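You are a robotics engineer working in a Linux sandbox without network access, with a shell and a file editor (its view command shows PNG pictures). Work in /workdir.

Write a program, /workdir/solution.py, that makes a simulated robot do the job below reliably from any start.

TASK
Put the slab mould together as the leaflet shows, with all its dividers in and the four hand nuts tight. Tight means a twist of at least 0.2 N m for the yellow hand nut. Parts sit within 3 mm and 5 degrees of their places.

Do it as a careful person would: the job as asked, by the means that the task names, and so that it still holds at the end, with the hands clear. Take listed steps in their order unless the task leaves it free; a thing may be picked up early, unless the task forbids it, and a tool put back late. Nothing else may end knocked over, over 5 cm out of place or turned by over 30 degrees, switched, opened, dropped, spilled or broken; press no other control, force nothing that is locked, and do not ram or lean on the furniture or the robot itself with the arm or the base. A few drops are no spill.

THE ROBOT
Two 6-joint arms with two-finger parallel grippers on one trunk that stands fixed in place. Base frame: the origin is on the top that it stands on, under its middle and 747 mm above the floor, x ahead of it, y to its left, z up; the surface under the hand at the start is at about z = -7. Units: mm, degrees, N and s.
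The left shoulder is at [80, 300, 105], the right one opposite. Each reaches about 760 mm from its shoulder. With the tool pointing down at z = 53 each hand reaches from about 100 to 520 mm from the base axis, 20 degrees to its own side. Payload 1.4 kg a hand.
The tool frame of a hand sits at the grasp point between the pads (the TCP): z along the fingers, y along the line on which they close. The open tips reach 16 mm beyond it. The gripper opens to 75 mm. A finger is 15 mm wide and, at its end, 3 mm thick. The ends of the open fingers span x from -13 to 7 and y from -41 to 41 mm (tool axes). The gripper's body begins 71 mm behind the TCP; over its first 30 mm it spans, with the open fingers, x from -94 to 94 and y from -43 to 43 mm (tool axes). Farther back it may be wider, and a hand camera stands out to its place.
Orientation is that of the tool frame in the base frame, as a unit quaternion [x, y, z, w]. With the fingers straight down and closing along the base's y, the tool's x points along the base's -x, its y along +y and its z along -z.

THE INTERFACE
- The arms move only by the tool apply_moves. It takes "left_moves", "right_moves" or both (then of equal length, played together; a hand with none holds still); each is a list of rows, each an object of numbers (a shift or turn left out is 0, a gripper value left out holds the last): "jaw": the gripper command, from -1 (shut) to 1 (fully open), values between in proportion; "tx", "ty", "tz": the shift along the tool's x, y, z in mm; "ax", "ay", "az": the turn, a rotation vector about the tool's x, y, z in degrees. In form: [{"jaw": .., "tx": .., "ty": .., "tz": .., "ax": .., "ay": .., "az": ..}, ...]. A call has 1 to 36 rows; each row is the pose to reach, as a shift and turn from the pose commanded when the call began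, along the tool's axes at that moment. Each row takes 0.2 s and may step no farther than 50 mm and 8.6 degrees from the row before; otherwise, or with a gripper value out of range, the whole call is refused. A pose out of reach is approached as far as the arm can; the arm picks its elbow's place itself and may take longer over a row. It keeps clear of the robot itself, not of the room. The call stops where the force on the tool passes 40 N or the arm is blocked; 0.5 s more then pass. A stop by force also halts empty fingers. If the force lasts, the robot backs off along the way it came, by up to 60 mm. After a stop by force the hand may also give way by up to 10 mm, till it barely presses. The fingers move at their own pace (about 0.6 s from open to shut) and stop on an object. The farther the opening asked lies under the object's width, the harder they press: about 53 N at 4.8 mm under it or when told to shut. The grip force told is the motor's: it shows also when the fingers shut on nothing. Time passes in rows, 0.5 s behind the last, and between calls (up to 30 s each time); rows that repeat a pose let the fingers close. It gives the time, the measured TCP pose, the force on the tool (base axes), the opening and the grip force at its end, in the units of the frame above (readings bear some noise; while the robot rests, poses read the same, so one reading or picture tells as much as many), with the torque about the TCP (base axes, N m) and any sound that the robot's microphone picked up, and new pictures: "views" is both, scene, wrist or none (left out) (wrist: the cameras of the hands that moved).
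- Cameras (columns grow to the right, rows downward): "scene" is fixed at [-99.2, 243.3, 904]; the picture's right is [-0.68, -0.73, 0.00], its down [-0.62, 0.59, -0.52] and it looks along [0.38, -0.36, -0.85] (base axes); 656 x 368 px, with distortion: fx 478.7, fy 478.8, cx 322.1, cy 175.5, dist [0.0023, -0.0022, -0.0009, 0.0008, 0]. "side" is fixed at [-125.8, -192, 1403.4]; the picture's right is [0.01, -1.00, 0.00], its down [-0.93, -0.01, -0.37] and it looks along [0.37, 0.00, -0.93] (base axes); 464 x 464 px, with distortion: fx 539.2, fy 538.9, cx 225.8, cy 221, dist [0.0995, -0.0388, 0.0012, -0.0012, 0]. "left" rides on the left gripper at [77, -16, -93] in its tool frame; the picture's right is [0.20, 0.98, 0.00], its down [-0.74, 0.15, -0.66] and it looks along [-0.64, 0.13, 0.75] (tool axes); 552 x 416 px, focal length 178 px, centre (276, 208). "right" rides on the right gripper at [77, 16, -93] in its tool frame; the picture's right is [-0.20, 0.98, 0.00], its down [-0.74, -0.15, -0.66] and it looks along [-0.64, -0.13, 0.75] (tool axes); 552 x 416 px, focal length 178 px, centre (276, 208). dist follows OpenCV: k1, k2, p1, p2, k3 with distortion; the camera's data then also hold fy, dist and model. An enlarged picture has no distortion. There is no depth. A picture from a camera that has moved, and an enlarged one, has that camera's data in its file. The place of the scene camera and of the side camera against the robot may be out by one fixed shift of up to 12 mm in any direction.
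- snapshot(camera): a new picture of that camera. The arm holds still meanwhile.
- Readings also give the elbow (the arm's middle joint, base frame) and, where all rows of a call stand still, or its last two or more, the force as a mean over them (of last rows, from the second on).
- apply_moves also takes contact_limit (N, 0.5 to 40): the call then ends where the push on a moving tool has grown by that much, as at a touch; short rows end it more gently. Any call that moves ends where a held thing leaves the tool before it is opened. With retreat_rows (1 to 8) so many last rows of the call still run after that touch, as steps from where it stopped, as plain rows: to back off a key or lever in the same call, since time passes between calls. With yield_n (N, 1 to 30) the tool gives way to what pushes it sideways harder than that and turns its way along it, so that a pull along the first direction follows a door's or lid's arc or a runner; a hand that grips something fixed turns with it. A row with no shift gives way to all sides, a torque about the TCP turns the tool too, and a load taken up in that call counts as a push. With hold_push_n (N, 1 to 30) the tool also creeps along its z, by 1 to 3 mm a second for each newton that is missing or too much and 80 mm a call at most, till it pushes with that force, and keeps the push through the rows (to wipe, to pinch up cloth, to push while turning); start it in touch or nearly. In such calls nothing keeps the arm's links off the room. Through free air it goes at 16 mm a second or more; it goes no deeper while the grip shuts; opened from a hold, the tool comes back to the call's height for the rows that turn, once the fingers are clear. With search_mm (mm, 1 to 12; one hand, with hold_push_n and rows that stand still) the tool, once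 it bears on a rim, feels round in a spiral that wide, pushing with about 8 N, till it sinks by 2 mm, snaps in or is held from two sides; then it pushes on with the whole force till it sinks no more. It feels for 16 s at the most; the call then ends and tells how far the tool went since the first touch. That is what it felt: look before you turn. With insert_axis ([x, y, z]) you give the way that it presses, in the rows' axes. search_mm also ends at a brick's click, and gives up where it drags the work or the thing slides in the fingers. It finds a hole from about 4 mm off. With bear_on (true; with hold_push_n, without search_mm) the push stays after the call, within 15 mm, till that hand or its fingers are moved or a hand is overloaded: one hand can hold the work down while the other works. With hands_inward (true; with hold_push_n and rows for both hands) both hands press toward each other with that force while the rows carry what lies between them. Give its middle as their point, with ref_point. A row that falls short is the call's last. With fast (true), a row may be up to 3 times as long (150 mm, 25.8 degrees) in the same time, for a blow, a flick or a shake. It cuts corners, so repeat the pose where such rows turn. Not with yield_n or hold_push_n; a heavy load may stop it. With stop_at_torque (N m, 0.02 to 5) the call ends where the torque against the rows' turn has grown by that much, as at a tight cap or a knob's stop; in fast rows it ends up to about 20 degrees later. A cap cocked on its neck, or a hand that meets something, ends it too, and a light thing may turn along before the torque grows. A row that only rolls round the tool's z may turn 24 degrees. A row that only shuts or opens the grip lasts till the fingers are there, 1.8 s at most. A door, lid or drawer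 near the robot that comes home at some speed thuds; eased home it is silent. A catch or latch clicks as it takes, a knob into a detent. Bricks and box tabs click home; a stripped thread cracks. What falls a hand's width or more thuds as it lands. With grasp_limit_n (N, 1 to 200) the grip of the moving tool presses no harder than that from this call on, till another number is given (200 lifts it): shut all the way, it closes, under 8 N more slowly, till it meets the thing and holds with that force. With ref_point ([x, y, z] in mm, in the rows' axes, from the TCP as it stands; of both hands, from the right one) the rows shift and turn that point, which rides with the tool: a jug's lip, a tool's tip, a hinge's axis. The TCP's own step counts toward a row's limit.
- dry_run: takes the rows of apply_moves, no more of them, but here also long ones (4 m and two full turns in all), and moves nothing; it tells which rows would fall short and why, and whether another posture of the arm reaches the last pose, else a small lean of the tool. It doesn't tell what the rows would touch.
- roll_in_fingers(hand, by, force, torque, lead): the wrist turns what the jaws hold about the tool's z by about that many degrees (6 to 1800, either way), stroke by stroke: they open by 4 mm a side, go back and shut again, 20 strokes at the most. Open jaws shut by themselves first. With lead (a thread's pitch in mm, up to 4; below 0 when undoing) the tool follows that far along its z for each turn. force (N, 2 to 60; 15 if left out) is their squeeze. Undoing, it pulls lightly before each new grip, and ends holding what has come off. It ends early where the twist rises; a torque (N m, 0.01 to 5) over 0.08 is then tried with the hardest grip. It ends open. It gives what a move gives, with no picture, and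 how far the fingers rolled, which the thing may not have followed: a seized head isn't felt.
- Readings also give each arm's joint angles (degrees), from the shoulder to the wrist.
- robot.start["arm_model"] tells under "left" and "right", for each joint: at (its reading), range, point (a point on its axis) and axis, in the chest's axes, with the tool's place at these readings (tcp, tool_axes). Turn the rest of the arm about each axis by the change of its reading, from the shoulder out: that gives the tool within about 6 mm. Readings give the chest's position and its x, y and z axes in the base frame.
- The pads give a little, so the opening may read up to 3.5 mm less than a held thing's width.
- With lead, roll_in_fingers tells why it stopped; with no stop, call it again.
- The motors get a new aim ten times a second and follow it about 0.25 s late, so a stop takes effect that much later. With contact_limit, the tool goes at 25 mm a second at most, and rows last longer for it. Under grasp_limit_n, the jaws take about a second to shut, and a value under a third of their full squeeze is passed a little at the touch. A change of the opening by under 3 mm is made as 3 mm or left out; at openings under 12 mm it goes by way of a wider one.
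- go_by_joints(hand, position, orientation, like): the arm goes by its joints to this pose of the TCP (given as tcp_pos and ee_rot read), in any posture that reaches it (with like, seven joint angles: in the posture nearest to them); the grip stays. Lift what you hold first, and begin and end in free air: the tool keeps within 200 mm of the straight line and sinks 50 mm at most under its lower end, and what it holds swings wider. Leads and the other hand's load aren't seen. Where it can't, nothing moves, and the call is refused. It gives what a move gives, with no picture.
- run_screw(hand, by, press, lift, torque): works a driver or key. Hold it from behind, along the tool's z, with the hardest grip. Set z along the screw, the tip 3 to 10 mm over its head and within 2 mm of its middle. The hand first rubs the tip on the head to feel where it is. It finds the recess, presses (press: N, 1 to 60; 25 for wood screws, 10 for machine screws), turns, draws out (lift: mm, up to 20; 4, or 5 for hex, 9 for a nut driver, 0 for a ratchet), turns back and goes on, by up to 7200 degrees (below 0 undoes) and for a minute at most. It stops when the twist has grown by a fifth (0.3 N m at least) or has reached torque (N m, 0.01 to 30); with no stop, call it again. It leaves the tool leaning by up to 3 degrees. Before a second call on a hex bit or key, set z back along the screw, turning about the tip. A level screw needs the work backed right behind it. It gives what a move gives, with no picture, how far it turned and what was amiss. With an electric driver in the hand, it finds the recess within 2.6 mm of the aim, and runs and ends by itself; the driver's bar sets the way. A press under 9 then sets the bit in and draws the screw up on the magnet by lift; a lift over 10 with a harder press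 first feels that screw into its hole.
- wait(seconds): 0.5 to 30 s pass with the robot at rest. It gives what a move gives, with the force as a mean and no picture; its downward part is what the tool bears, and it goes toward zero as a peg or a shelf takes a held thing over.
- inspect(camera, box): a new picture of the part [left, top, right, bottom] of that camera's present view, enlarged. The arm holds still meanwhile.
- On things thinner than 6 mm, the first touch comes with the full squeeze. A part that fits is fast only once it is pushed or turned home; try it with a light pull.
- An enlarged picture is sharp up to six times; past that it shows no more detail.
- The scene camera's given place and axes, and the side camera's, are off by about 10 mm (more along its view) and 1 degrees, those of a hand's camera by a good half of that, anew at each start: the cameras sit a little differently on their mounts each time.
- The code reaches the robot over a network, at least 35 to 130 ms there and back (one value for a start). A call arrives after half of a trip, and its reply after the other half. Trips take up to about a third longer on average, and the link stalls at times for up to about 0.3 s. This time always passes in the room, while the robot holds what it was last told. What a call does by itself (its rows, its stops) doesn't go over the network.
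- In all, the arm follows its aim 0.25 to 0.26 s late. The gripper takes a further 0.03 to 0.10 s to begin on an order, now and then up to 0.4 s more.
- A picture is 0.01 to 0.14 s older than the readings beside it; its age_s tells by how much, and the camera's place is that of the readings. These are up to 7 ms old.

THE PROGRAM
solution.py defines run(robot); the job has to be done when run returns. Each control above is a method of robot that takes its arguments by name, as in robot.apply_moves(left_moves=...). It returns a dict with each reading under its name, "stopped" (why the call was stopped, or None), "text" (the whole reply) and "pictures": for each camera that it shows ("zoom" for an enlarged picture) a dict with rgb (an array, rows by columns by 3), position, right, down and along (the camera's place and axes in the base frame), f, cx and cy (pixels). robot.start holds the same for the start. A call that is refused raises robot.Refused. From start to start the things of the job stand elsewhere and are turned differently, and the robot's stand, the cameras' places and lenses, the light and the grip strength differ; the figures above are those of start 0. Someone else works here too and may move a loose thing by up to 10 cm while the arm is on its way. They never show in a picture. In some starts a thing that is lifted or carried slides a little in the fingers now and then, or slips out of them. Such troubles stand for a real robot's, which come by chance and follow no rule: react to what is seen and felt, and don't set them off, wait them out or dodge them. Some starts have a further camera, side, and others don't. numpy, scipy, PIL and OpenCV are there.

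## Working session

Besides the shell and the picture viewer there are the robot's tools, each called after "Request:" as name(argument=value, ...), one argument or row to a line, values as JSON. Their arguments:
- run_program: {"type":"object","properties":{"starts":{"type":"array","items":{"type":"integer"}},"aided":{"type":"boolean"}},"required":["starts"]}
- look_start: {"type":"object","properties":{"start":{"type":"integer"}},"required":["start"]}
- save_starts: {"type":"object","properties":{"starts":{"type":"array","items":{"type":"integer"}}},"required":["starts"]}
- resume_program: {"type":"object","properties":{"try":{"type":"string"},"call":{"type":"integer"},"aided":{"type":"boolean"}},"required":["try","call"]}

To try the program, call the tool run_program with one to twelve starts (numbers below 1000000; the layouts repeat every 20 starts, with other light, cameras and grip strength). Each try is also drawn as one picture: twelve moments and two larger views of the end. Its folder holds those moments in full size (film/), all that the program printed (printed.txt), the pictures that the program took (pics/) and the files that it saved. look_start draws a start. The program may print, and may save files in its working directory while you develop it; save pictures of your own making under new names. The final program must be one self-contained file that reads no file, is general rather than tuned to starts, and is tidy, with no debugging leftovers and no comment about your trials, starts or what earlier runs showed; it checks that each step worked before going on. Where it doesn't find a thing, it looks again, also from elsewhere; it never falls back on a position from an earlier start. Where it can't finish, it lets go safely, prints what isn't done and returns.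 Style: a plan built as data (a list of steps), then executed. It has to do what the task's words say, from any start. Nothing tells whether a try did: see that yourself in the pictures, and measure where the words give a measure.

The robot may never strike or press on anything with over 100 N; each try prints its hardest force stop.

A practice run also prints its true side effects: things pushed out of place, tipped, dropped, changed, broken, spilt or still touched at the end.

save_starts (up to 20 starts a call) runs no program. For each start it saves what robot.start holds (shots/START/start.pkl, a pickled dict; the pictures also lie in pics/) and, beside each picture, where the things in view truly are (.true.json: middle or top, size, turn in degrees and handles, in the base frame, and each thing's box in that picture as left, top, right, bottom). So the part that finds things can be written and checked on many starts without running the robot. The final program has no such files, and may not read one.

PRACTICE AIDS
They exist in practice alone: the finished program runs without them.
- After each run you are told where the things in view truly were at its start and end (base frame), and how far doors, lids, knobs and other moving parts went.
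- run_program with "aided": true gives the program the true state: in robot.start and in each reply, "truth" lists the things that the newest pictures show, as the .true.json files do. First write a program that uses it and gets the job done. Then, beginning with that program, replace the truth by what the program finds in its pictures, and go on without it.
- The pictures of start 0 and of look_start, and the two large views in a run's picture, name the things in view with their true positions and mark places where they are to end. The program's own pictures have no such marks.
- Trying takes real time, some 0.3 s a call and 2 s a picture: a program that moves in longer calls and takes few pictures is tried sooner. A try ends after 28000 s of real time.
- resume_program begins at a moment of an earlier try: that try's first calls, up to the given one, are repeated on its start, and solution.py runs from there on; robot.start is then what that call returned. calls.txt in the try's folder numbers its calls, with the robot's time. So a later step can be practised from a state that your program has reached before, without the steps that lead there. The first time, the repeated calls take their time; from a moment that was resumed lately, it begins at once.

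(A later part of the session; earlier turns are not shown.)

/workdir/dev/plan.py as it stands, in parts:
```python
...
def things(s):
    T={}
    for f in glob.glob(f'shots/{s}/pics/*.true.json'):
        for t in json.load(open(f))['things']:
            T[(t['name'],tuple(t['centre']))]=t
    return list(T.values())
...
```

View /workdir/tmp/plan.png

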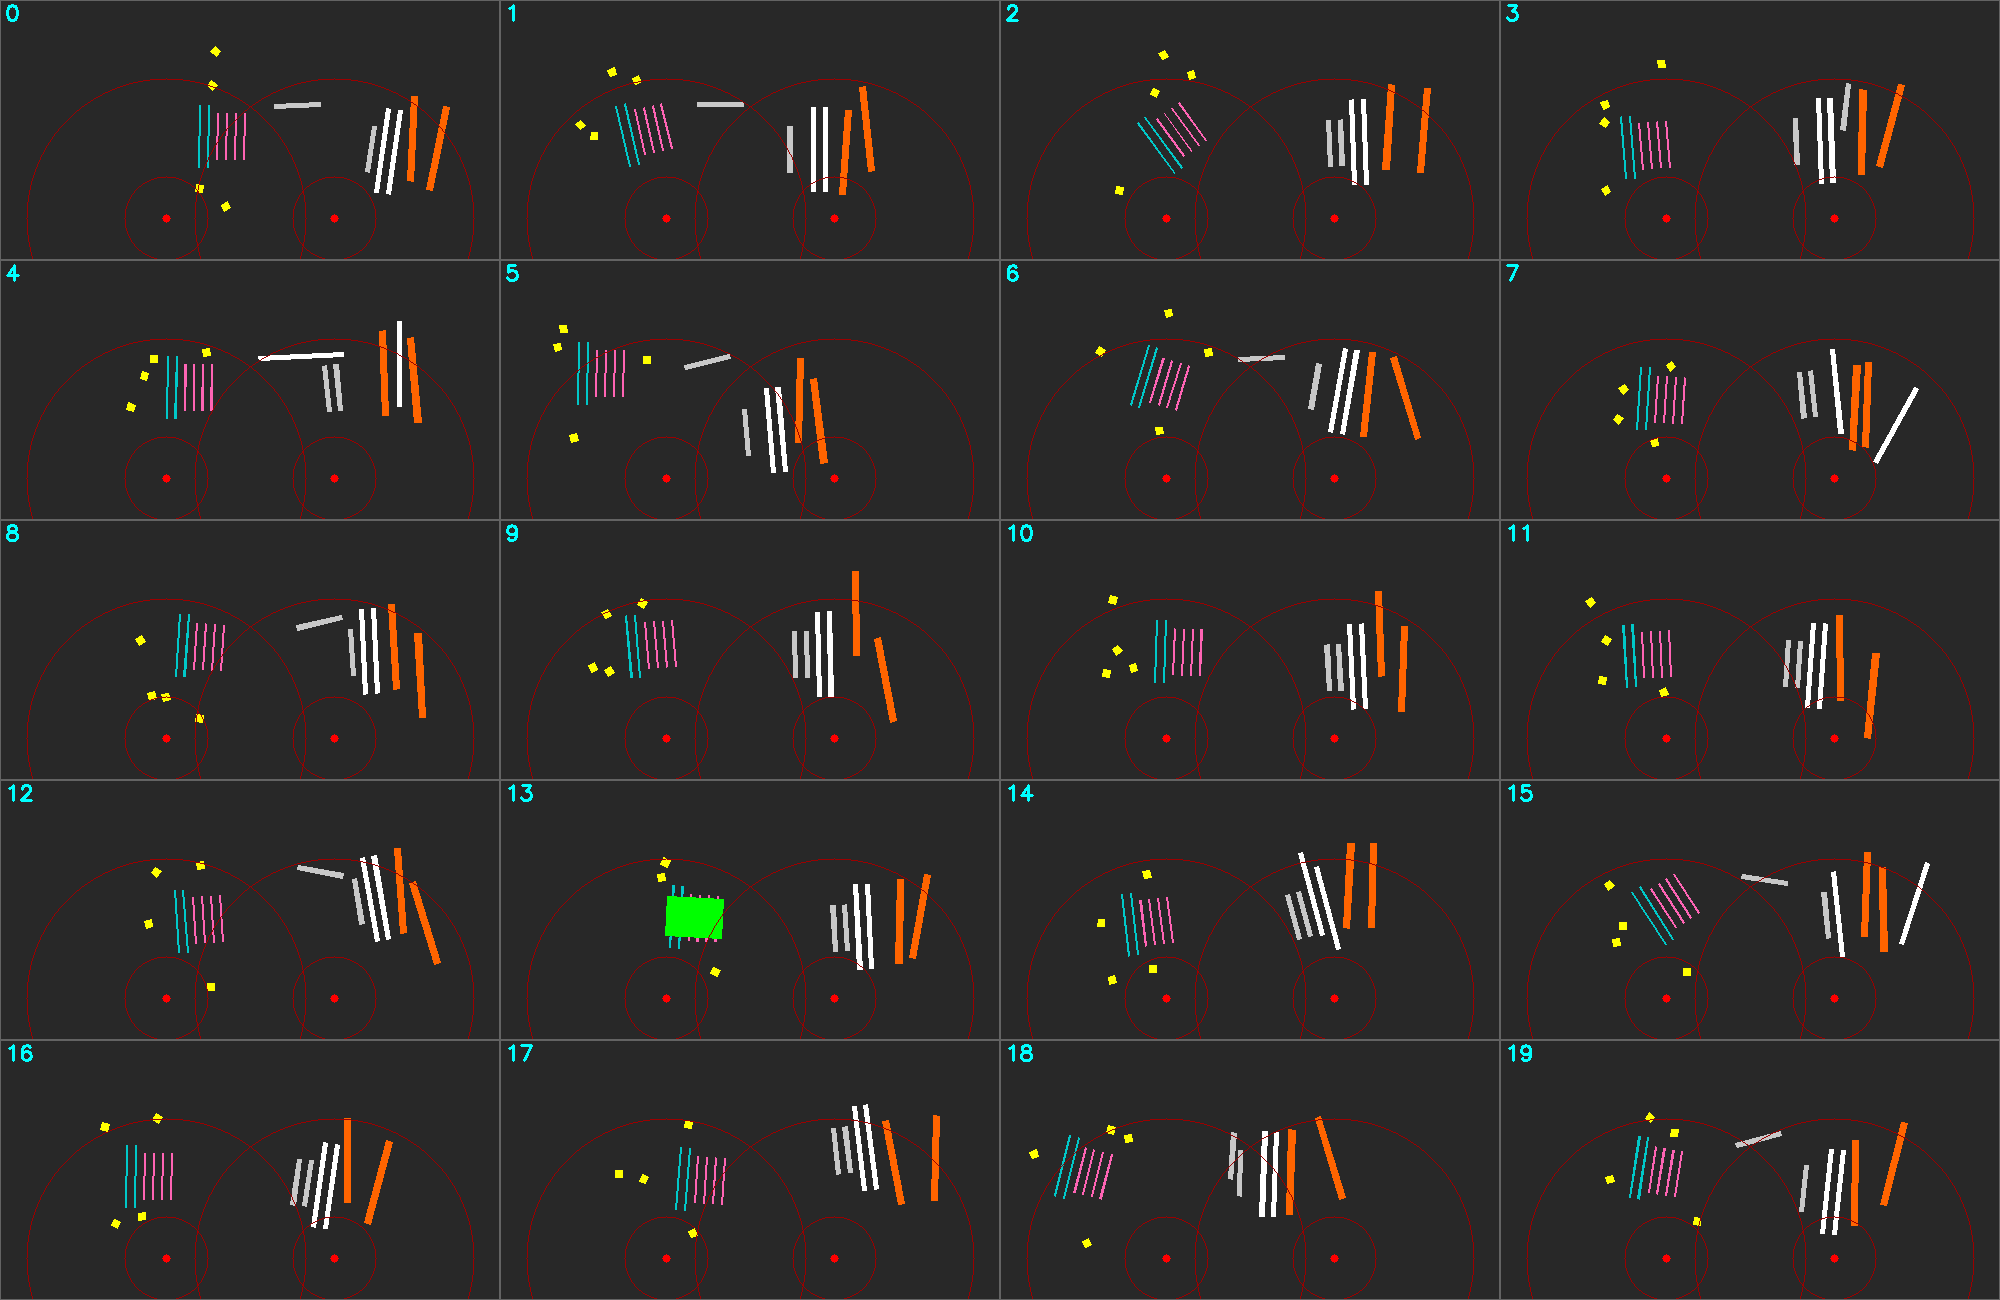

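Request:
run_program(
  starts=[0],
  aided=true,
)

```text
start 0: the program crashed; ended at 0 s after 1 calls; force stops 0; side effects: none; picture: runs/002_start0/film.png
truly, at the start (base frame, mm): long mould wall middle [295.0, -516.0, 25.0], turned -8.0 degrees; short mould wall middle [307.0, -432.0, 25.0], turned -8.0 degrees; long mould wall middle [301.0, -474.0, 25.0], turned -8.0 degrees; short mould wall middle [462.0, -169.0, 17.0], turned -88.0 degrees; long divider middle [352.0, 179.0, 21.0], turned -1.0 degrees; long divider middle [352.0, 147.0, 21.0], turned -1.0 degrees; short divider middle [352.0, 115.0, 21.0], turned -1.0 degrees; short divider middle [351.0, 83.0, 21.0], turned -1.0 degrees; short divider middle [351.0, 51.0, 21.0], turned -1.0 degrees; short divider middle [351.0, 19.0, 21.0], turned -1.0 degrees; clamp bar middle [344.0, -581.0, -1.0], turned -3.0 degrees; clamp bar middle [309.0, -671.0, -1.0], turned 168.0 degrees; yellow hand nut middle [656.0, 122.0, 0.0], turned 48.0 degrees; yellow hand nut middle [534.0, 135.0, 0.0], turned -132.0 degrees; yellow hand nut middle [102.0, 86.0, 0.0], turned 29.0 degrees; yellow hand nut middle [166.0, 179.0, 0.0], turned -8.0 degrees
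truly, at the end (base frame, mm): long mould wall middle [295.0, -516.0, 25.0], turned -8.0 degrees; short mould wall middle [307.0, -432.0, 25.0], turned -8.0 degrees; long mould wall middle [301.0, -474.0, 25.0], turned -8.0 degrees; short mould wall middle [462.0, -169.0, 17.0], turned -88.0 degrees; long divider middle [352.0, 179.0, 21.0], turned -1.0 degrees; long divider middle [352.0, 147.0, 21.0], turned -1.0 degrees; short divider middle [352.0, 115.0, 21.0], turned -1.0 degrees; short divider middle [351.0, 83.0, 21.0], turned -1.0 degrees; short divider middle [351.0, 51.0, 21.0], turned -1.0 degrees; short divider middle [351.0, 19.0, 21.0], turned -1.0 degrees; clamp bar middle [344.0, -581.0, -1.0], turned -3.0 degrees; clamp bar middle [309.0, -671.0, -1.0], turned 168.0 degrees; yellow hand nut middle [656.0, 122.0, 0.0], turned 48.0 degrees; yellow hand nut middle [534.0, 135.0, 0.0], turned -132.0 degrees; yellow hand nut middle [102.0, 86.0, 0.0], turned 29.0 degrees; yellow hand nut middle [166.0, 179.0, 0.0], turned -8.0 degrees
 25.0], "size": [302.0, 15.0, 48.0], "yaw": -8.0, "tilt": 0, "foot_top_z": [1.0, 49.0]}, {"name": "short mould wall", "centre": [462.0, -169.0, 17.0], "size": [164.0, 15.0, 48.0], "yaw": -88.0, "tilt": 0, "foot_top_z": [-7.0, 41.0]}, {"name": "long divider", "centre": [352.0, 179.0, 21.0], "size": [222.0, 4.0, 40.0], "yaw": -1.0, "tilt": 0, "foot_top_z": [1.0, 41.0]}, {"name": "long divider", "centre": [352.0, 147.0, 21.0], "size": [222.0, 4.0, 40.0], "yaw": -1.0, "tilt": 0, "foot_top_z": [1.0, 41.0]}, {"name": "short divider", "centre": [352.0, 115.0, 21.0], "size": [164.0, 4.0, 40.0], "yaw": -1.0, "tilt": 0, "foot_top_z": [1.0, 41.0]}, {"name": "short divider", "centre": [351.0, 83.0, 21.0], "size": [164.0, 4.0, 40.0], "yaw":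 -1.0, "tilt": 0, "foot_top_z": [1.0, 41.0]}, {"name": "short divider", "centre": [351.0, 51.0, 21.0], "size": [164.0, 4.0, 40.0], "yaw": -1.0, "tilt": 0, "foot_top_z": [1.0, 41.0]}, {"name": "short divider", "centre": [351.0, 19.0, 21.0], "size": [164.0, 4.0, 40.0], "yaw": -1.0, "tilt": 0, "foot_top_z": [1.0, 41.0]}, {"name": "clamp bar", "centre": [344.0, -581.0, -1.0], "size": [302.0, 22.0, 12.0], "yaw": -3.0, "tilt": 0, "foot_top_z": [-7.0, 5.0]}, {"name": "clamp bar", "centre": [309.0, -671.0, -1.0], "size": [302.0, 22.0, 12.0], "yaw": 168.0, "tilt": 0, "foot_top_z": [-7.0, 5.0]}, {"name": "yellow hand nut", "centre": [656.0, 122.0, 0.0], "size": [25.0, 25.0, 13.0], "yaw": 48.0, "tilt": 0, "foot_top_z": [-7.0, 6.0]}, {"name": "yellow hand nut", "centre": [534.0, 135.0, 0.0], "size": [25.0, 25.0, 13.0], "yaw": -132.0, "tilt": 0, "foot_top_z": [-7.0, 6.0]}, {"name": "yellow hand nut", "centre": [102.0, 86.0, 0.0], "size": [25.0, 25.0, 13.0], "yaw": 29.0, "tilt": 0, "foot_top_z": [-7.0, 6.0]}, {"name": "yellow hand nut", "centre": [166.0, 179.0, 0.0], "size": [25.0, 25.0, 13.0], "yaw": -8.0, "tilt": 0, "foot_top_z": [-7.0, 6.0]}]
Traceback (most recent call last):
  File "solution.py", line 4, in run
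    r=robot.go_by_joints(hand='right',position=[250,-550,200],orientation=[0,1,0,0])
Refused: it found no way there; nothing moved
```

```bash
cd /workdir; cat > solution.py <<'E'
import json
def run(robot):
    r=robot.apply_moves(right_moves=[dict(tx=12*i,ty=-35*i,tz=-8*i) for i in range(1,11)])
    print(r['text'])
    robot.inspect(camera='side',box=[155,90,335,205])
    robot.inspect(camera='side',box=[158,95,248,155])
    robot.inspect(camera='side',box=[240,95,330,155])
    robot.inspect(camera='side',box=[158,140,248,200])
    robot.inspect(camera='side',box=[240,140,330,200])
    r=robot.inspect(camera='scene',box=[245,90,435,255])
    print(r['text'],{k:v for k,v in r['pictures']['zoom'].items() if k!='rgb'},r['pictures']['zoom']['rgb'].shape)
    robot.inspect(camera='scene',box=[370,25,520,145])
    robot.inspect(camera='scene',box=[150,165,290,300])
    r=robot.inspect(camera='right',box=[0,0,552,416])
    print(r['text'],{k:v for k,v in r['pictures']['zoom'].items() if k!='rgb'},r['pictures']['zoom']['rgb'].shape)
    r=robot.inspect(camera='right',box=[176,100,376,300])
    print(r['text'],{k:v for k,v in r['pictures']['zoom'].items() if k!='rgb'},r['pictures']['zoom']['rgb'].shape)
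E
```

```text
(no output)
```

Request:
run_program(
  starts=[0],
  aided=true,
)

```text
start 0: the program ran to its end; ended at 2 s after 11 calls; force stops 0; side effects: none; picture: runs/003_start0/film.png
truly, at the start (base frame, mm): long mould wall middle [295.0, -516.0, 25.0], turned -8.0 degrees; short mould wall middle [307.0, -432.0, 25.0], turned -8.0 degrees; long mould wall middle [301.0, -474.0, 25.0], turned -8.0 degrees; short mould wall middle [462.0, -169.0, 17.0], turned -88.0 degrees; long divider middle [352.0, 179.0, 21.0], turned -1.0 degrees; long divider middle [352.0, 147.0, 21.0], turned -1.0 degrees; short divider middle [352.0, 115.0, 21.0], turned -1.0 degrees; short divider middle [351.0, 83.0, 21.0], turned -1.0 degrees; short divider middle [351.0, 51.0, 21.0], turned -1.0 degrees; short divider middle [351.0, 19.0, 21.0], turned -1.0 degrees; clamp bar middle [344.0, -581.0, -1.0], turned -3.0 degrees; clamp bar middle [309.0, -671.0, -1.0], turned 168.0 degrees; yellow hand nut middle [656.0, 122.0, 0.0], turned 48.0 degrees; yellow hand nut middle [534.0, 135.0, 0.0], turned -132.0 degrees; yellow hand nut middle [102.0, 86.0, 0.0], turned 29.0 degrees; yellow hand nut middle [166.0, 179.0, 0.0], turned -8.0 degrees
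truly, at the end (base frame, mm): long mould wall middle [295.0, -516.0, 25.0], turned -8.0 degrees; short mould wall middle [307.0, -432.0, 25.0], turned -8.0 degrees; long mould wall middle [301.0, -474.0, 25.0], turned -8.0 degrees; short mould wall middle [462.0, -169.0, 17.0], turned -88.0 degrees; long divider middle [352.0, 179.0, 21.0], turned -1.0 degrees; long divider middle [352.0, 147.0, 21.0], turned -1.0 degrees; short divider middle [352.0, 115.0, 21.0], turned -1.0 degrees; short divider middle [351.0, 83.0, 21.0], turned -1.0 degrees; short divider middle [351.0, 51.0, 21.0], turned -1.0 degrees; short divider middle [351.0, 19.0, 21.0], turned -1.0 degrees; clamp bar middle [344.0, -581.0, -1.0], turned -3.0 degrees; clamp bar middle [309.0, -671.0, -1.0], turned 168.0 degrees; yellow hand nut middle [656.0, 122.0, 0.0], turned 48.0 degrees; yellow hand nut middle [534.0, 135.0, 0.0], turned -132.0 degrees; yellow hand nut middle [102.0, 86.0, 0.0], turned 29.0 degrees; yellow hand nut middle [166.0, 179.0, 0.0], turned -8.0 degrees
time: 1.4
left_tcp_pos: [397.3, 295.5, 125.1]
left_ee_rot: [0.002, 1.0, -0.004, -0.014]
left_wrist_force: [0.6, 0.4, 1.4]
left_moment: [0.0, 0.0, -0.01]
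left_grip_width: 75.0
left_finger_force: 0.1
left_joint angles: [0.5, 26.2, 0.0, 72.6, 82.8, 89.6, 0.3]
left_elbow: [196.9, 298.9, 342.0]
right_tcp_pos: [353.7, -427.6, 154.7]
right_ee_rot: [0.004, 1.0, 0.004, -0.012]
right_wrist_force: [-0.9, 0.4, -1.2]
right_moment: [-0.01, 0.01, -0.03]
right_grip_width: 75.0
right_finger_force: 0.1
right_joint angles: [-20.7, 22.0, 0.0, 71.7, 87.8, 90.2, -20.3]
right_elbow: [170.9, -341.9, 350.0]
right hand out of reach, approached as far as the arm can: row 4 (row 4: joint 4 at its end (1 is at the shoulder); short by 10.0 mm and 0.0 degrees)
right joints allow a turn about the tool's z of: [140.0, -100.0]
chest position: [0.2, -0.0, 105.1]
chest axes: [[1.0, 0.0, 0.0], [0.0, 1.0, 0.0], [0.0, 0.0, 1.0]]
2.26 times; it has an f, cx and cy of its own {'position': array([-99.2, 243.3, 904. ]), 'right': array([-0.6847, -0.7288,  0.    ]), 'down': array([-0.6229,  0.5852, -0.5191]), 'along': array([ 0.3783, -0.3555, -0.8547]), 'f': 1082.3, 'cx': 287.5, 'cy': 193.2, 'age_s': 0.055} (373, 656, 3)
1.00 times; it has an f, cx and cy of its own {'position': array([ 278.6, -412.6,  250.3]), 'right': array([0.209 , 0.9779, 0.0017]), 'down': array([ 0.7542, -0.1623,  0.6364]), 'along': array([ 0.6225, -0.1316, -0.7714]), 'f': 178.1, 'cx': 276.0, 'cy': 208.0, 'age_s': 0.035} (416, 552, 3)
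2.08 times; it has an f, cx and cy of its own {'position': array([ 278.6, -412.6,  250.3]), 'right': array([0.209 , 0.9779, 0.0017]), 'down': array([ 0.7542, -0.1623,  0.6364]), 'along': array([ 0.6225, -0.1316, -0.7714]), 'f': 370.5, 'cx': 276.0, 'cy': 224.6, 'age_s': 0.038} (416, 552, 3)
```

```bash
cd /workdir; ls runs/003_start0 runs/003_start0/*/; cat runs/003_start0/calls.txt; cat > dev/m.py <<'E'
import sys,cv2,numpy as np
# montage: out cols files...
out=sys.argv[1];c=int(sys.argv[2]);fs=sys.argv[3:]
ims=[cv2.imread(f) for f in fs]
h=max(i.shape[0] for i in ims);w=max(i.shape[1] for i in ims)
o=[]
for f,i in zip(fs,ims):
    a=np.zeros((h,w,3),np.uint8);a[:i.shape[0],:i.shape[1]]=i;cv2.putText(a,f.split('/')[-1][:-4],(3,14),0,.5,(0,255,0),1);o.append(a)
while len(o)%c:o.append(o[0]*0)
cv2.imwrite(out,np.vstack([np.hstack(o[i:i+c]) for i in range(0,len(o),c)]))
E
python3 dev/m.py tmp/a.png 3 $(ls runs/003_start0/pics/*zoom*.png | head -9)
```

```text
runs/003_start0:
calls.txt
film
film.png
pics
printed.txt
solution.py

runs/003_start0/film/:
00_0s.png
01_0s.png
02_0s.png
03_0s.png
04_0s.png
05_0s.png
06_2s.png
07_2s.png
08_2s.png
09_2s.png
10_2s.png
11_2s.png

runs/003_start0/pics/:
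000_left.json
000_left.png
000_right.json
000_right.png
000_scene.json
000_scene.png
000_side.json
000_side.png
002_zoom.json
002_zoom.png
003_zoom.json
003_zoom.png
004_zoom.json
004_zoom.png
005_zoom.json
005_zoom.png
006_zoom.json
006_zoom.png
007_zoom.json
007_zoom.png
008_zoom.json
008_zoom.png
009_zoom.json
009_zoom.png
010_zoom.json
010_zoom.png
011_zoom.json
011_zoom.png
1 1.4 s apply_moves
2 1.4 s inspect
3 1.5 s inspect
4 1.6 s inspect
5 1.6 s inspect
6 1.7 s inspect
7 1.8 s inspect
8 1.8 s inspect
9 1.9 s inspect
10 1.9 s inspect
11 2.0 s inspect
```

View /workdir/tmp/a.png

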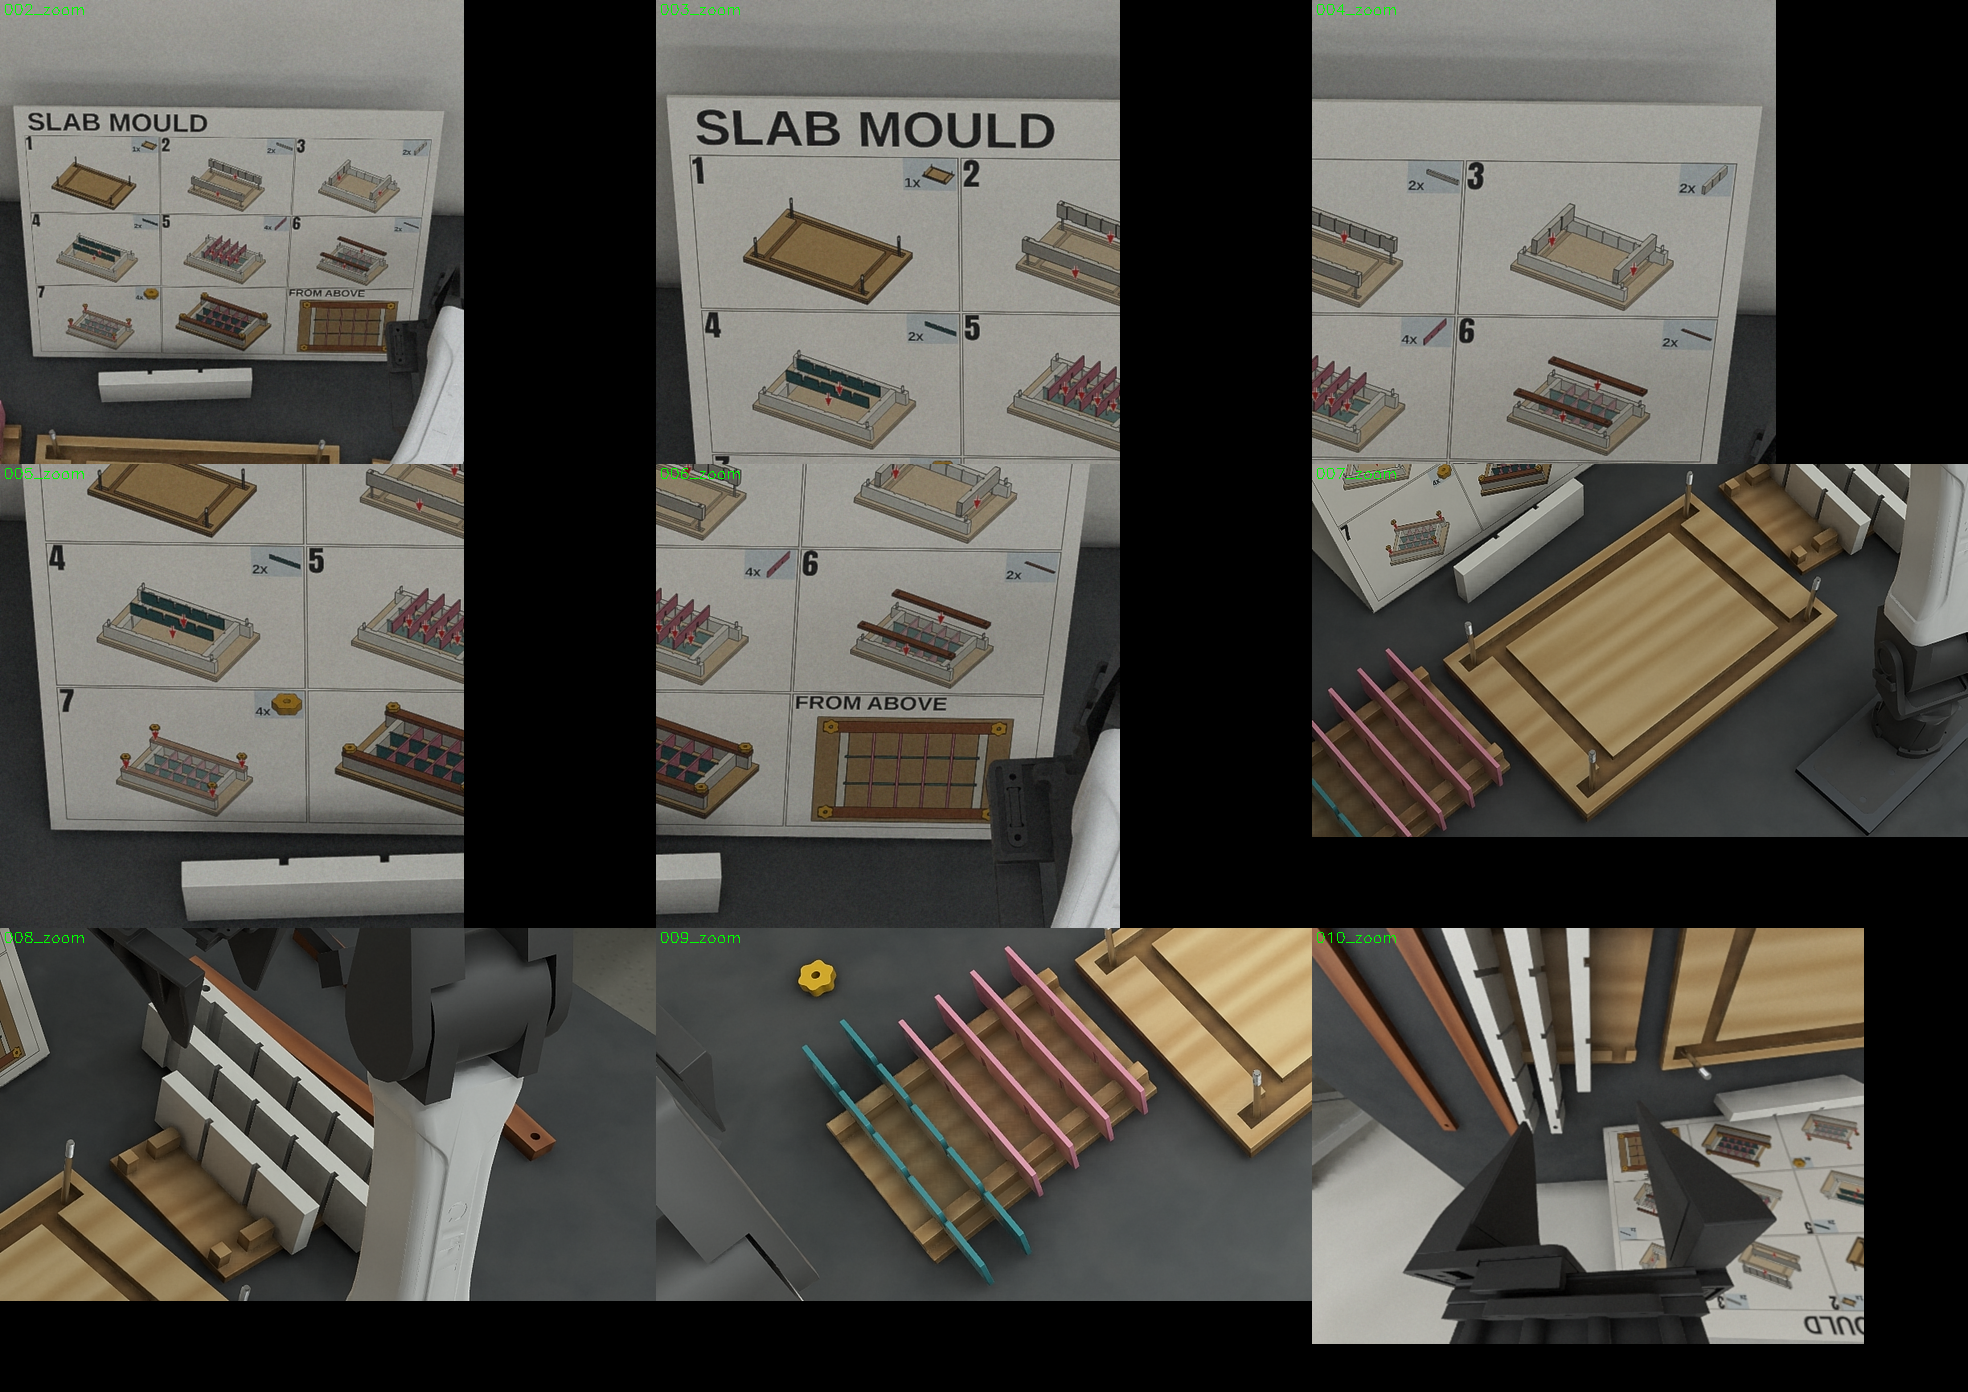

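```bash
cd /workdir; mkdir -p src; cat > dev/kin0.py <<'E'
import numpy as np, cv2, time, pickle, json
from scipy.spatial.transform import Rotation
def rot(v): return Rotation.from_rotvec(np.asarray(v,float),degrees=True).as_matrix()
def rotvec(R): return Rotation.from_matrix(R).as_rotvec(degrees=True)
def rx(a): return rot([a,0,0])
def ry(a): return rot([0,a,0])
def rz(a): return rot([0,0,a])
def pose(R=np.eye(3),p=(0,0,0)):
    T=np.eye(4);T[:3,:3]=R;T[:3,3]=p;return T
inv=np.linalg.inv
SIDE={'left':1,'right':-1}
def fk(hand,q,ch=105.1):
    s=SIDE[hand]
    T=pose(rz(-s*q[0]),(60.2,300*s,ch))@pose(ry(q[1]),(20,0,0))@pose(ry(q[2]),(0,0,264))@pose(ry(q[3]),(-60,0,245))
    return T@pose(rx(-s*(q[4]-90)),(0,0,74))@pose(rz(-s*q[5]))@pose(p=(44,0,166.2))
def ik(hand,T,ch=105.1):
    s=SIDE[hand]
    W=(T@[-44,0,-166.2,1])[:3]-(60.2,300*s,ch)
    az=np.degrees(np.arctan2(W[1],W[0]))
    a,b,c=Rotation.from_matrix(ry(-180)@rz(-az)@T[:3,:3]).as_euler('YXZ',degrees=True)
    a+=180
    r=np.hypot(W[0],W[1])-20-74*np.sin(np.radians(a));z=W[2]-74*np.cos(np.radians(a))
    L=np.hypot(60,245);d2=r*r+z*z
    ce=(d2-264**2-L*L)/(2*264*L)
    if abs(ce)>1:return None
    e=np.arccos(ce);q1=np.degrees(np.arctan2(r,z)-np.arctan2(L*np.sin(e),264+L*np.cos(e)));q2=np.degrees(e+np.arctan2(60,245))
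    return np.array([-s*az,q1,q2,a-q1-q2,90-s*b,-s*c])
def tool(p,yaw=0,tilt=0,lean=0): return pose(rz(yaw)@rx(lean)@ry(180-tilt),p)
def read(r,h): return pose(Rotation.from_quat(r[h+'_ee_rot']).as_matrix(),r[h+'_tcp_pos'])
def joints(r,h): return np.delete(np.array(r[h+'_joint angles']),2)
class X:
    def __init__(s,robot):
        s.robot=robot;s.r=robot.start;s.log=[];s.cmd={h:read(s.r,h) for h in SIDE};s.n=0
    def call(s,name,tag=None,**k):
        t=time.time();r=getattr(s.robot,name)(**k);s.n+=1
        if 'left_tcp_pos' in r:s.r=r
        s.log.append(dict(n=s.n,name=name,tag=tag,k=k,r={a:b for a,b in r.items() if a!='pictures'},state={a:b for a,b in s.r.items() if a!='pictures'},cmd={h:s.cmd[h].copy() for h in SIDE},dt=time.time()-t))
        return r
    def rows(s,h,Ts,jaw=None,tag=None,**k):
        rows=[]
        for T in Ts:
            D=inv(s.cmd[h])@T;v=rotvec(D[:3,:3])
            row=dict(zip(('tx','ty','tz','ax','ay','az'),map(float,[*D[:3,3],*v])))
            if jaw is not None:row['jaw']=jaw
            rows.append(row)
        s.cmd[h]=Ts[-1].copy()
        r=s.call('apply_moves',tag=tag,**{h+'_moves':rows},**k)
        ex=[l for l in r['text'].split('\n') if not l.startswith(('left_','right_','chest','time')) and 'joints allow' not in l]
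        if ex or r['stopped']:print(s.n,r['stopped'],ex)
        return r
    def go(s,h,T,jaw=None,hold=1,**k):
        q0=ik(h,s.cmd[h]);q1=ik(h,T)
        if q1 is None or abs(q1[3])>87 or abs(q1[5])>117:print('unreachable',T[:3,3],q1);return None
        n=1
        while True:
            Ts=[fk(h,q0+(q1-q0)*i/n) for i in range(n+1)]
            if all(np.linalg.norm(a[:3,3]-b[:3,3])<35 and np.linalg.norm(rotvec(a[:3,:3].T@b[:3,:3]))<8 for a,b in zip(Ts,Ts[1:])):break
            n+=1
        return s.rows(h,Ts[1:]+[T]*hold,jaw,**k)
    def line(s,h,T,n,jaw=None,hold=0,**k):
        A=s.cmd[h];v=rotvec(A[:3,:3].T@T[:3,:3])
        return s.rows(h,[pose(A[:3,:3]@rot(v*i/n),A[:3,3]+(T[:3,3]-A[:3,3])*i/n) for i in range(1,n+1)]+[T]*hold,jaw,**k)
    def snap(s,c,box=None,tag=None):
        return s.call('snapshot',tag=tag,camera=c) if box is None else s.call('inspect',tag=tag,camera=c,box=[float(b) for b in box])
    def save(s): pickle.dump(s.log,open('log.pkl','wb'))
E
cat > tmp/t.py <<'E'
import sys;sys.path.insert(0,'dev')
from kin0 import *
for s in range(4):
  d=pickle.load(open(f'shots/{s}/start.pkl','rb'))
  for h in SIDE:
    D=inv(read(d,h))@fk(h,joints(d,h));print(D[:3,3].round(2),rotvec(D[:3,:3]).round(2),(ik(h,read(d,h))-joints(d,h)).round(2),d[h+'_tcp_pos'],d['chest position'])
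    p=d['pictures'][h];C=inv(read(d,h))@pose(np.array([p['right'],p['down'],p['along']]).T,p['position']);print('   cam',C[:3,3].round(1),rotvec(C[:3,:3]).round(2))
E
python3 tmp/t.py
cat dev/kin0.py > solution.py; cat >> solution.py <<'E'
def run(robot):
    x=X(robot)
    t0=time.time()
    def tiles(h):
        x.snap(h)
        for b in ([92,0,276,139],[276,0,460,139],[184,0,368,139]): x.snap(h,b)
    x.go('right',tool((330,-170,135),30,0));tiles('right')
    x.go('right',tool((290,-250,150),80,0));tiles('right')
    x.go('right',tool((250,-200,150),0,0));tiles('right')
    x.go('right',tool((240,-470,130),-8,0));tiles('right')
    x.go('right',tool((380,-450,100),-8,0));tiles('right')
    x.go('right',tool((260,-600,100),-8,0));tiles('right')
    x.go('left',tool((330,150,100),0,0));tiles('left')
    x.go('left',tool((350,170,100),-90,0));tiles('left')
    x.go('left',tool((215,130,50),-50,0));tiles('left')
    x.save();print(time.time()-t0,[ (l['name'][:4],round(l['dt'],1)) for l in x.log][:12])
E
```

```text
[-0.15 -0.13  0.28] [-0.07 -0.   -0.04] [-0.05 -0.03 -0.02  0.05 -0.07 -0.08] [397.2, 295.8, 125.2] [0.2, -0.0, 105.1]
   cam [ 78.2 -15.6 -91.8] [-34.45 -27.86  74.64]
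[ 0.25  0.23 -0.02] [ 0.04  0.06 -0.01] [-0.05  0.01 -0.01 -0.05 -0.04 -0.04] [399.4, -296.9, 127.4] [0.2, -0.0, 105.1]
   cam [ 77.6  15.6 -93.6] [-29.48 -36.22  96.82]
[-0.27 -0.21 -0.34] [ 0.06 -0.01  0.11] [-0.04 -0.01  0.1  -0.14  0.03  0.07] [190.1, 628.1, 92.1] [-0.0, 0.2, 105.0]
   cam [ 78.2 -15.4 -92.3] [-34.37 -28.02  74.72]
[-0.35  0.34 -0.41] [ 0.06 -0.07 -0.08] [-0.09 -0.02  0.14 -0.04 -0.06 -0.01] [397.0, -296.3, 118.0] [-0.0, 0.2, 105.0]
   cam [ 77.5  15.5 -93.4] [-29.55 -36.33  96.78]
[-0.2  -0.13  0.17] [-0.04  0.03  0.1 ] [-0.05 -0.07  0.06 -0.02 -0.04  0.05] [397.2, 296.3, 109.9] [-0.1, -0.2, 105.1]
   cam [ 76.2 -14.9 -89.6] [-34.34 -28.03  74.74]
[ 0.01  0.21 -0.05] [0.06 0.02 0.11] [-0.04 -0.03  0.04 -0.04 -0.06 -0.15] [397.4, -296.6, 117.8] [-0.1, -0.2, 105.1]
   cam [ 77.7  15.8 -93.7] [-29.46 -36.42  96.82]
[ 0.17 -0.01 -0.22] [ 0.07 -0.02  0.02] [ 0.04 -0.02  0.09 -0.11  0.05  0.07] [192.5, 627.9, 109.1] [0.0, 0.3, 105.1]
   cam [ 78.1 -15.2 -92.1] [-34.4  -28.03  74.75]
[-0.28 -0.01  0.06] [-0.06 -0.   -0.03] [ 0.03 -0.06  0.08 -0.01  0.06  0.05] [396.7, -296.6, 117.9] [0.0, 0.3, 105.1]
   cam [ 77.5  15.  -93.7] [-29.59 -36.21  96.9 ]
```

Request:
run_program(
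  starts=[0],
)

```text
start 0: the program ran to its end; ended at 22 s after 45 calls; force stops 0; side effects: sm long1 is still touched; picture: runs/004_start0/film.png
truly, at the start (base frame, mm): long mould wall middle [295.0, -516.0, 25.0], turned -8.0 degrees; short mould wall middle [307.0, -432.0, 25.0], turned -8.0 degrees; long mould wall middle [301.0, -474.0, 25.0], turned -8.0 degrees; short mould wall middle [462.0, -169.0, 17.0], turned -88.0 degrees; long divider middle [352.0, 179.0, 21.0], turned -1.0 degrees; long divider middle [352.0, 147.0, 21.0], turned -1.0 degrees; short divider middle [352.0, 115.0, 21.0], turned -1.0 degrees; short divider middle [351.0, 83.0, 21.0], turned -1.0 degrees; short divider middle [351.0, 51.0, 21.0], turned -1.0 degrees; short divider middle [351.0, 19.0, 21.0], turned -1.0 degrees; clamp bar middle [344.0, -581.0, -1.0], turned -3.0 degrees; clamp bar middle [309.0, -671.0, -1.0], turned 168.0 degrees; yellow hand nut middle [656.0, 122.0, 0.0], turned 48.0 degrees; yellow hand nut middle [534.0, 135.0, 0.0], turned -132.0 degrees; yellow hand nut middle [102.0, 86.0, 0.0], turned 29.0 degrees; yellow hand nut middle [166.0, 179.0, 0.0], turned -8.0 degrees
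truly, at the end (base frame, mm): long mould wall middle [295.0, -516.0, 25.0], turned -8.0 degrees; short mould wall middle [307.0, -432.0, 25.0], turned -8.0 degrees; long mould wall middle [301.0, -474.0, 25.0], turned -8.0 degrees; short mould wall middle [462.0, -169.0, 17.0], turned -88.0 degrees; long divider middle [352.0, 179.0, 21.0], turned -1.0 degrees; long divider middle [350.0, 146.0, 21.0], turned -1.0 degrees; short divider middle [352.0, 115.0, 21.0], turned -1.0 degrees; short divider middle [351.0, 83.0, 21.0], turned -1.0 degrees; short divider middle [351.0, 51.0, 21.0], turned -1.0 degrees; short divider middle [351.0, 19.0, 21.0], turned -1.0 degrees; clamp bar middle [344.0, -581.0, -1.0], turned -3.0 degrees; clamp bar middle [309.0, -671.0, -1.0], turned 168.0 degrees; yellow hand nut middle [656.0, 122.0, 0.0], turned 48.0 degrees; yellow hand nut middle [534.0, 135.0, 0.0], turned -132.0 degrees; yellow hand nut middle [102.0, 86.0, 0.0], turned 29.0 degrees; yellow hand nut middle [166.0, 179.0, 0.0], turned -8.0 degrees
20.88514494895935 [('appl', 0.7), ('snap', 0.4), ('insp', 0.4), ('insp', 0.3), ('insp', 0.3), ('appl', 0.8), ('snap', 0.4), ('insp', 0.3), ('insp', 0.3), ('insp', 0.3), ('appl', 1.1), ('snap', 0.5)]
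```

Request:
save_starts(
  starts=[20,21,22,23,24,25,26,27,28,29,30,31,32,33,34,35,36,37,38,39],
)

```text
shots/20: start.pkl, pics/000_scene.true.json, pics/000_right.true.json, pics/000_left.true.json, pics/000_side.true.json
shots/21: start.pkl, pics/000_scene.true.json, pics/000_right.true.json, pics/000_left.true.json, pics/000_side.true.json
shots/22: start.pkl, pics/000_scene.true.json, pics/000_right.true.json, pics/000_left.true.json, pics/000_side.true.json
shots/23: start.pkl, pics/000_scene.true.json, pics/000_right.true.json, pics/000_left.true.json, pics/000_side.true.json
shots/24: start.pkl, pics/000_scene.true.json, pics/000_right.true.json, pics/000_left.true.json, pics/000_side.true.json
shots/25: start.pkl, pics/000_scene.true.json, pics/000_right.true.json, pics/000_left.true.json, pics/000_side.true.json
shots/26: start.pkl, pics/000_scene.true.json, pics/000_right.true.json, pics/000_left.true.json, pics/000_side.true.json
shots/27: start.pkl, pics/000_scene.true.json, pics/000_right.true.json, pics/000_left.true.json, pics/000_side.true.json
shots/28: start.pkl, pics/000_scene.true.json, pics/000_right.true.json, pics/000_left.true.json, pics/000_side.true.json
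shots/29: start.pkl, pics/000_scene.true.json, pics/000_right.true.json, pics/000_left.true.json, pics/000_side.true.json
shots/30: start.pkl, pics/000_scene.true.json, pics/000_right.true.json, pics/000_left.true.json, pics/000_side.true.json
shots/31: start.pkl, pics/000_scene.true.json, pics/000_right.true.json, pics/000_left.true.json, pics/000_side.true.json
shots/32: start.pkl, pics/000_scene.true.json, pics/000_right.true.json, pics/000_left.true.json, pics/000_side.true.json
shots/33: start.pkl, pics/000_scene.true.json, pics/000_right.true.json, pics/000_left.true.json, pics/000_side.true.json
shots/34: start.pkl, pics/000_scene.true.json, pics/000_right.true.json, pics/000_left.true.json, pics/000_side.true.json
shots/35: start.pkl, pics/000_scene.true.json, pics/000_right.true.json, pics/000_left.true.json, pics/000_side.true.json
shots/36: start.pkl, pics/000_scene.true.json, pics/000_right.true.json, pics/000_left.true.json, pics/000_side.true.json
shots/37: start.pkl, pics/000_scene.true.json, pics/000_right.true.json, pics/000_left.true.json, pics/000_side.true.json
shots/38: start.pkl, pics/000_scene.true.json, pics/000_right.true.json, pics/000_left.true.json, pics/000_side.true.json
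shots/39: start.pkl, pics/000_scene.true.json, pics/000_right.true.json, pics/000_left.true.json, pics/000_side.true.json
```

```bash
cd /workdir; ls runs/004_start0; python3 dev/m.py tmp/a.png 3 $(ls runs/004_start0/pics/*{left,right}.png | sort | tail -9); python3 - <<'E'
import sys;sys.path.insert(0,'dev')
from plan import things
import pickle,numpy as np
for s in (0,1,5,18):
  for k in (s,s+20):
    d=pickle.load(open(f'shots/{k}/start.pkl','rb'))
    print(k,sorted((t['name'][:7],t['centre']) for t in things(k))[::4],d['pictures']['scene']['position'],d['pictures']['side']['position'])
E
```

```text
calls.txt
film
film.png
log.pkl
pics
printed.txt
solution.py
0 [('clamp b', [309.0, -671.0, -1.0]), ('long mo', [295.0, -516.0, 25.0]), ('short d', [351.0, 83.0, 21.0]), ('yellow ', [102.0, 86.0, 0.0])] [-99.2 243.3 904. ] [-125.8 -192.  1403.4]
20 [('clamp b', [309.0, -671.0, 4.0]), ('long mo', [295.0, -516.0, 30.0]), ('short d', [351.0, 83.0, 25.0]), ('yellow ', [102.0, 86.0, 4.0])] [-247.7 -898.2 1127.4] [ -99.1 -250.7 1417.2]
1 [('clamp b', [295.0, -342.0, 5.0]), ('long mo', [305.0, -269.0, 31.0]), ('short d', [381.0, 329.0, 27.0]), ('yellow ', [354.0, 556.0, 5.0])] [-173.3 -907.6  981.1] [ -26.2  294.4 1118. ]
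21 [('clamp b', [295.0, -342.0, 0.0]), ('long mo', [305.0, -269.0, 26.0]), ('short d', [381.0, 329.0, 22.0]), ('yellow ', [354.0, 556.0, 1.0])] [-306.8 -641.9 1150.2] [ -91.7  293.7 1467. ]
5 [('clamp b', [265.0, -246.0, 6.0]), ('long mo', [231.0, -72.0, 32.0]), ('short d', [434.0, 516.0, 28.0]), ('yellow ', [204.0, 629.0, 7.0])] [ 79.9 893.5 912.4] [-126.   560.  1444.3]
25 [('clamp b', [265.0, -246.0, 5.0]), ('long mo', [231.0, -72.0, 31.0]), ('short d', [434.0, 516.0, 26.0]), ('yellow ', [204.0, 629.0, 5.0])] [-199.9 -460.7  785. ] [ 273.9   58.1 1537.8]
18 [('clamp b', [367.0, -145.0, 1.0]), ('long mo', [359.0, -90.0, 27.0]), ('short d', [367.0, 576.0, 22.0]), ('yellow ', [115.0, 582.0, 1.0])] [-318.7  962.8  831.8] [ -10.3  196.5 1274.5]
38 [('clamp b', [367.0, -145.0, -4.0]), ('long mo', [359.0, -90.0, 22.0]), ('short d', [367.0, 576.0, 18.0]), ('yellow ', [115.0, 582.0, -3.0])] [ -74.4  835.4 1068.9] [-159.1  252.5 1228.4]
```

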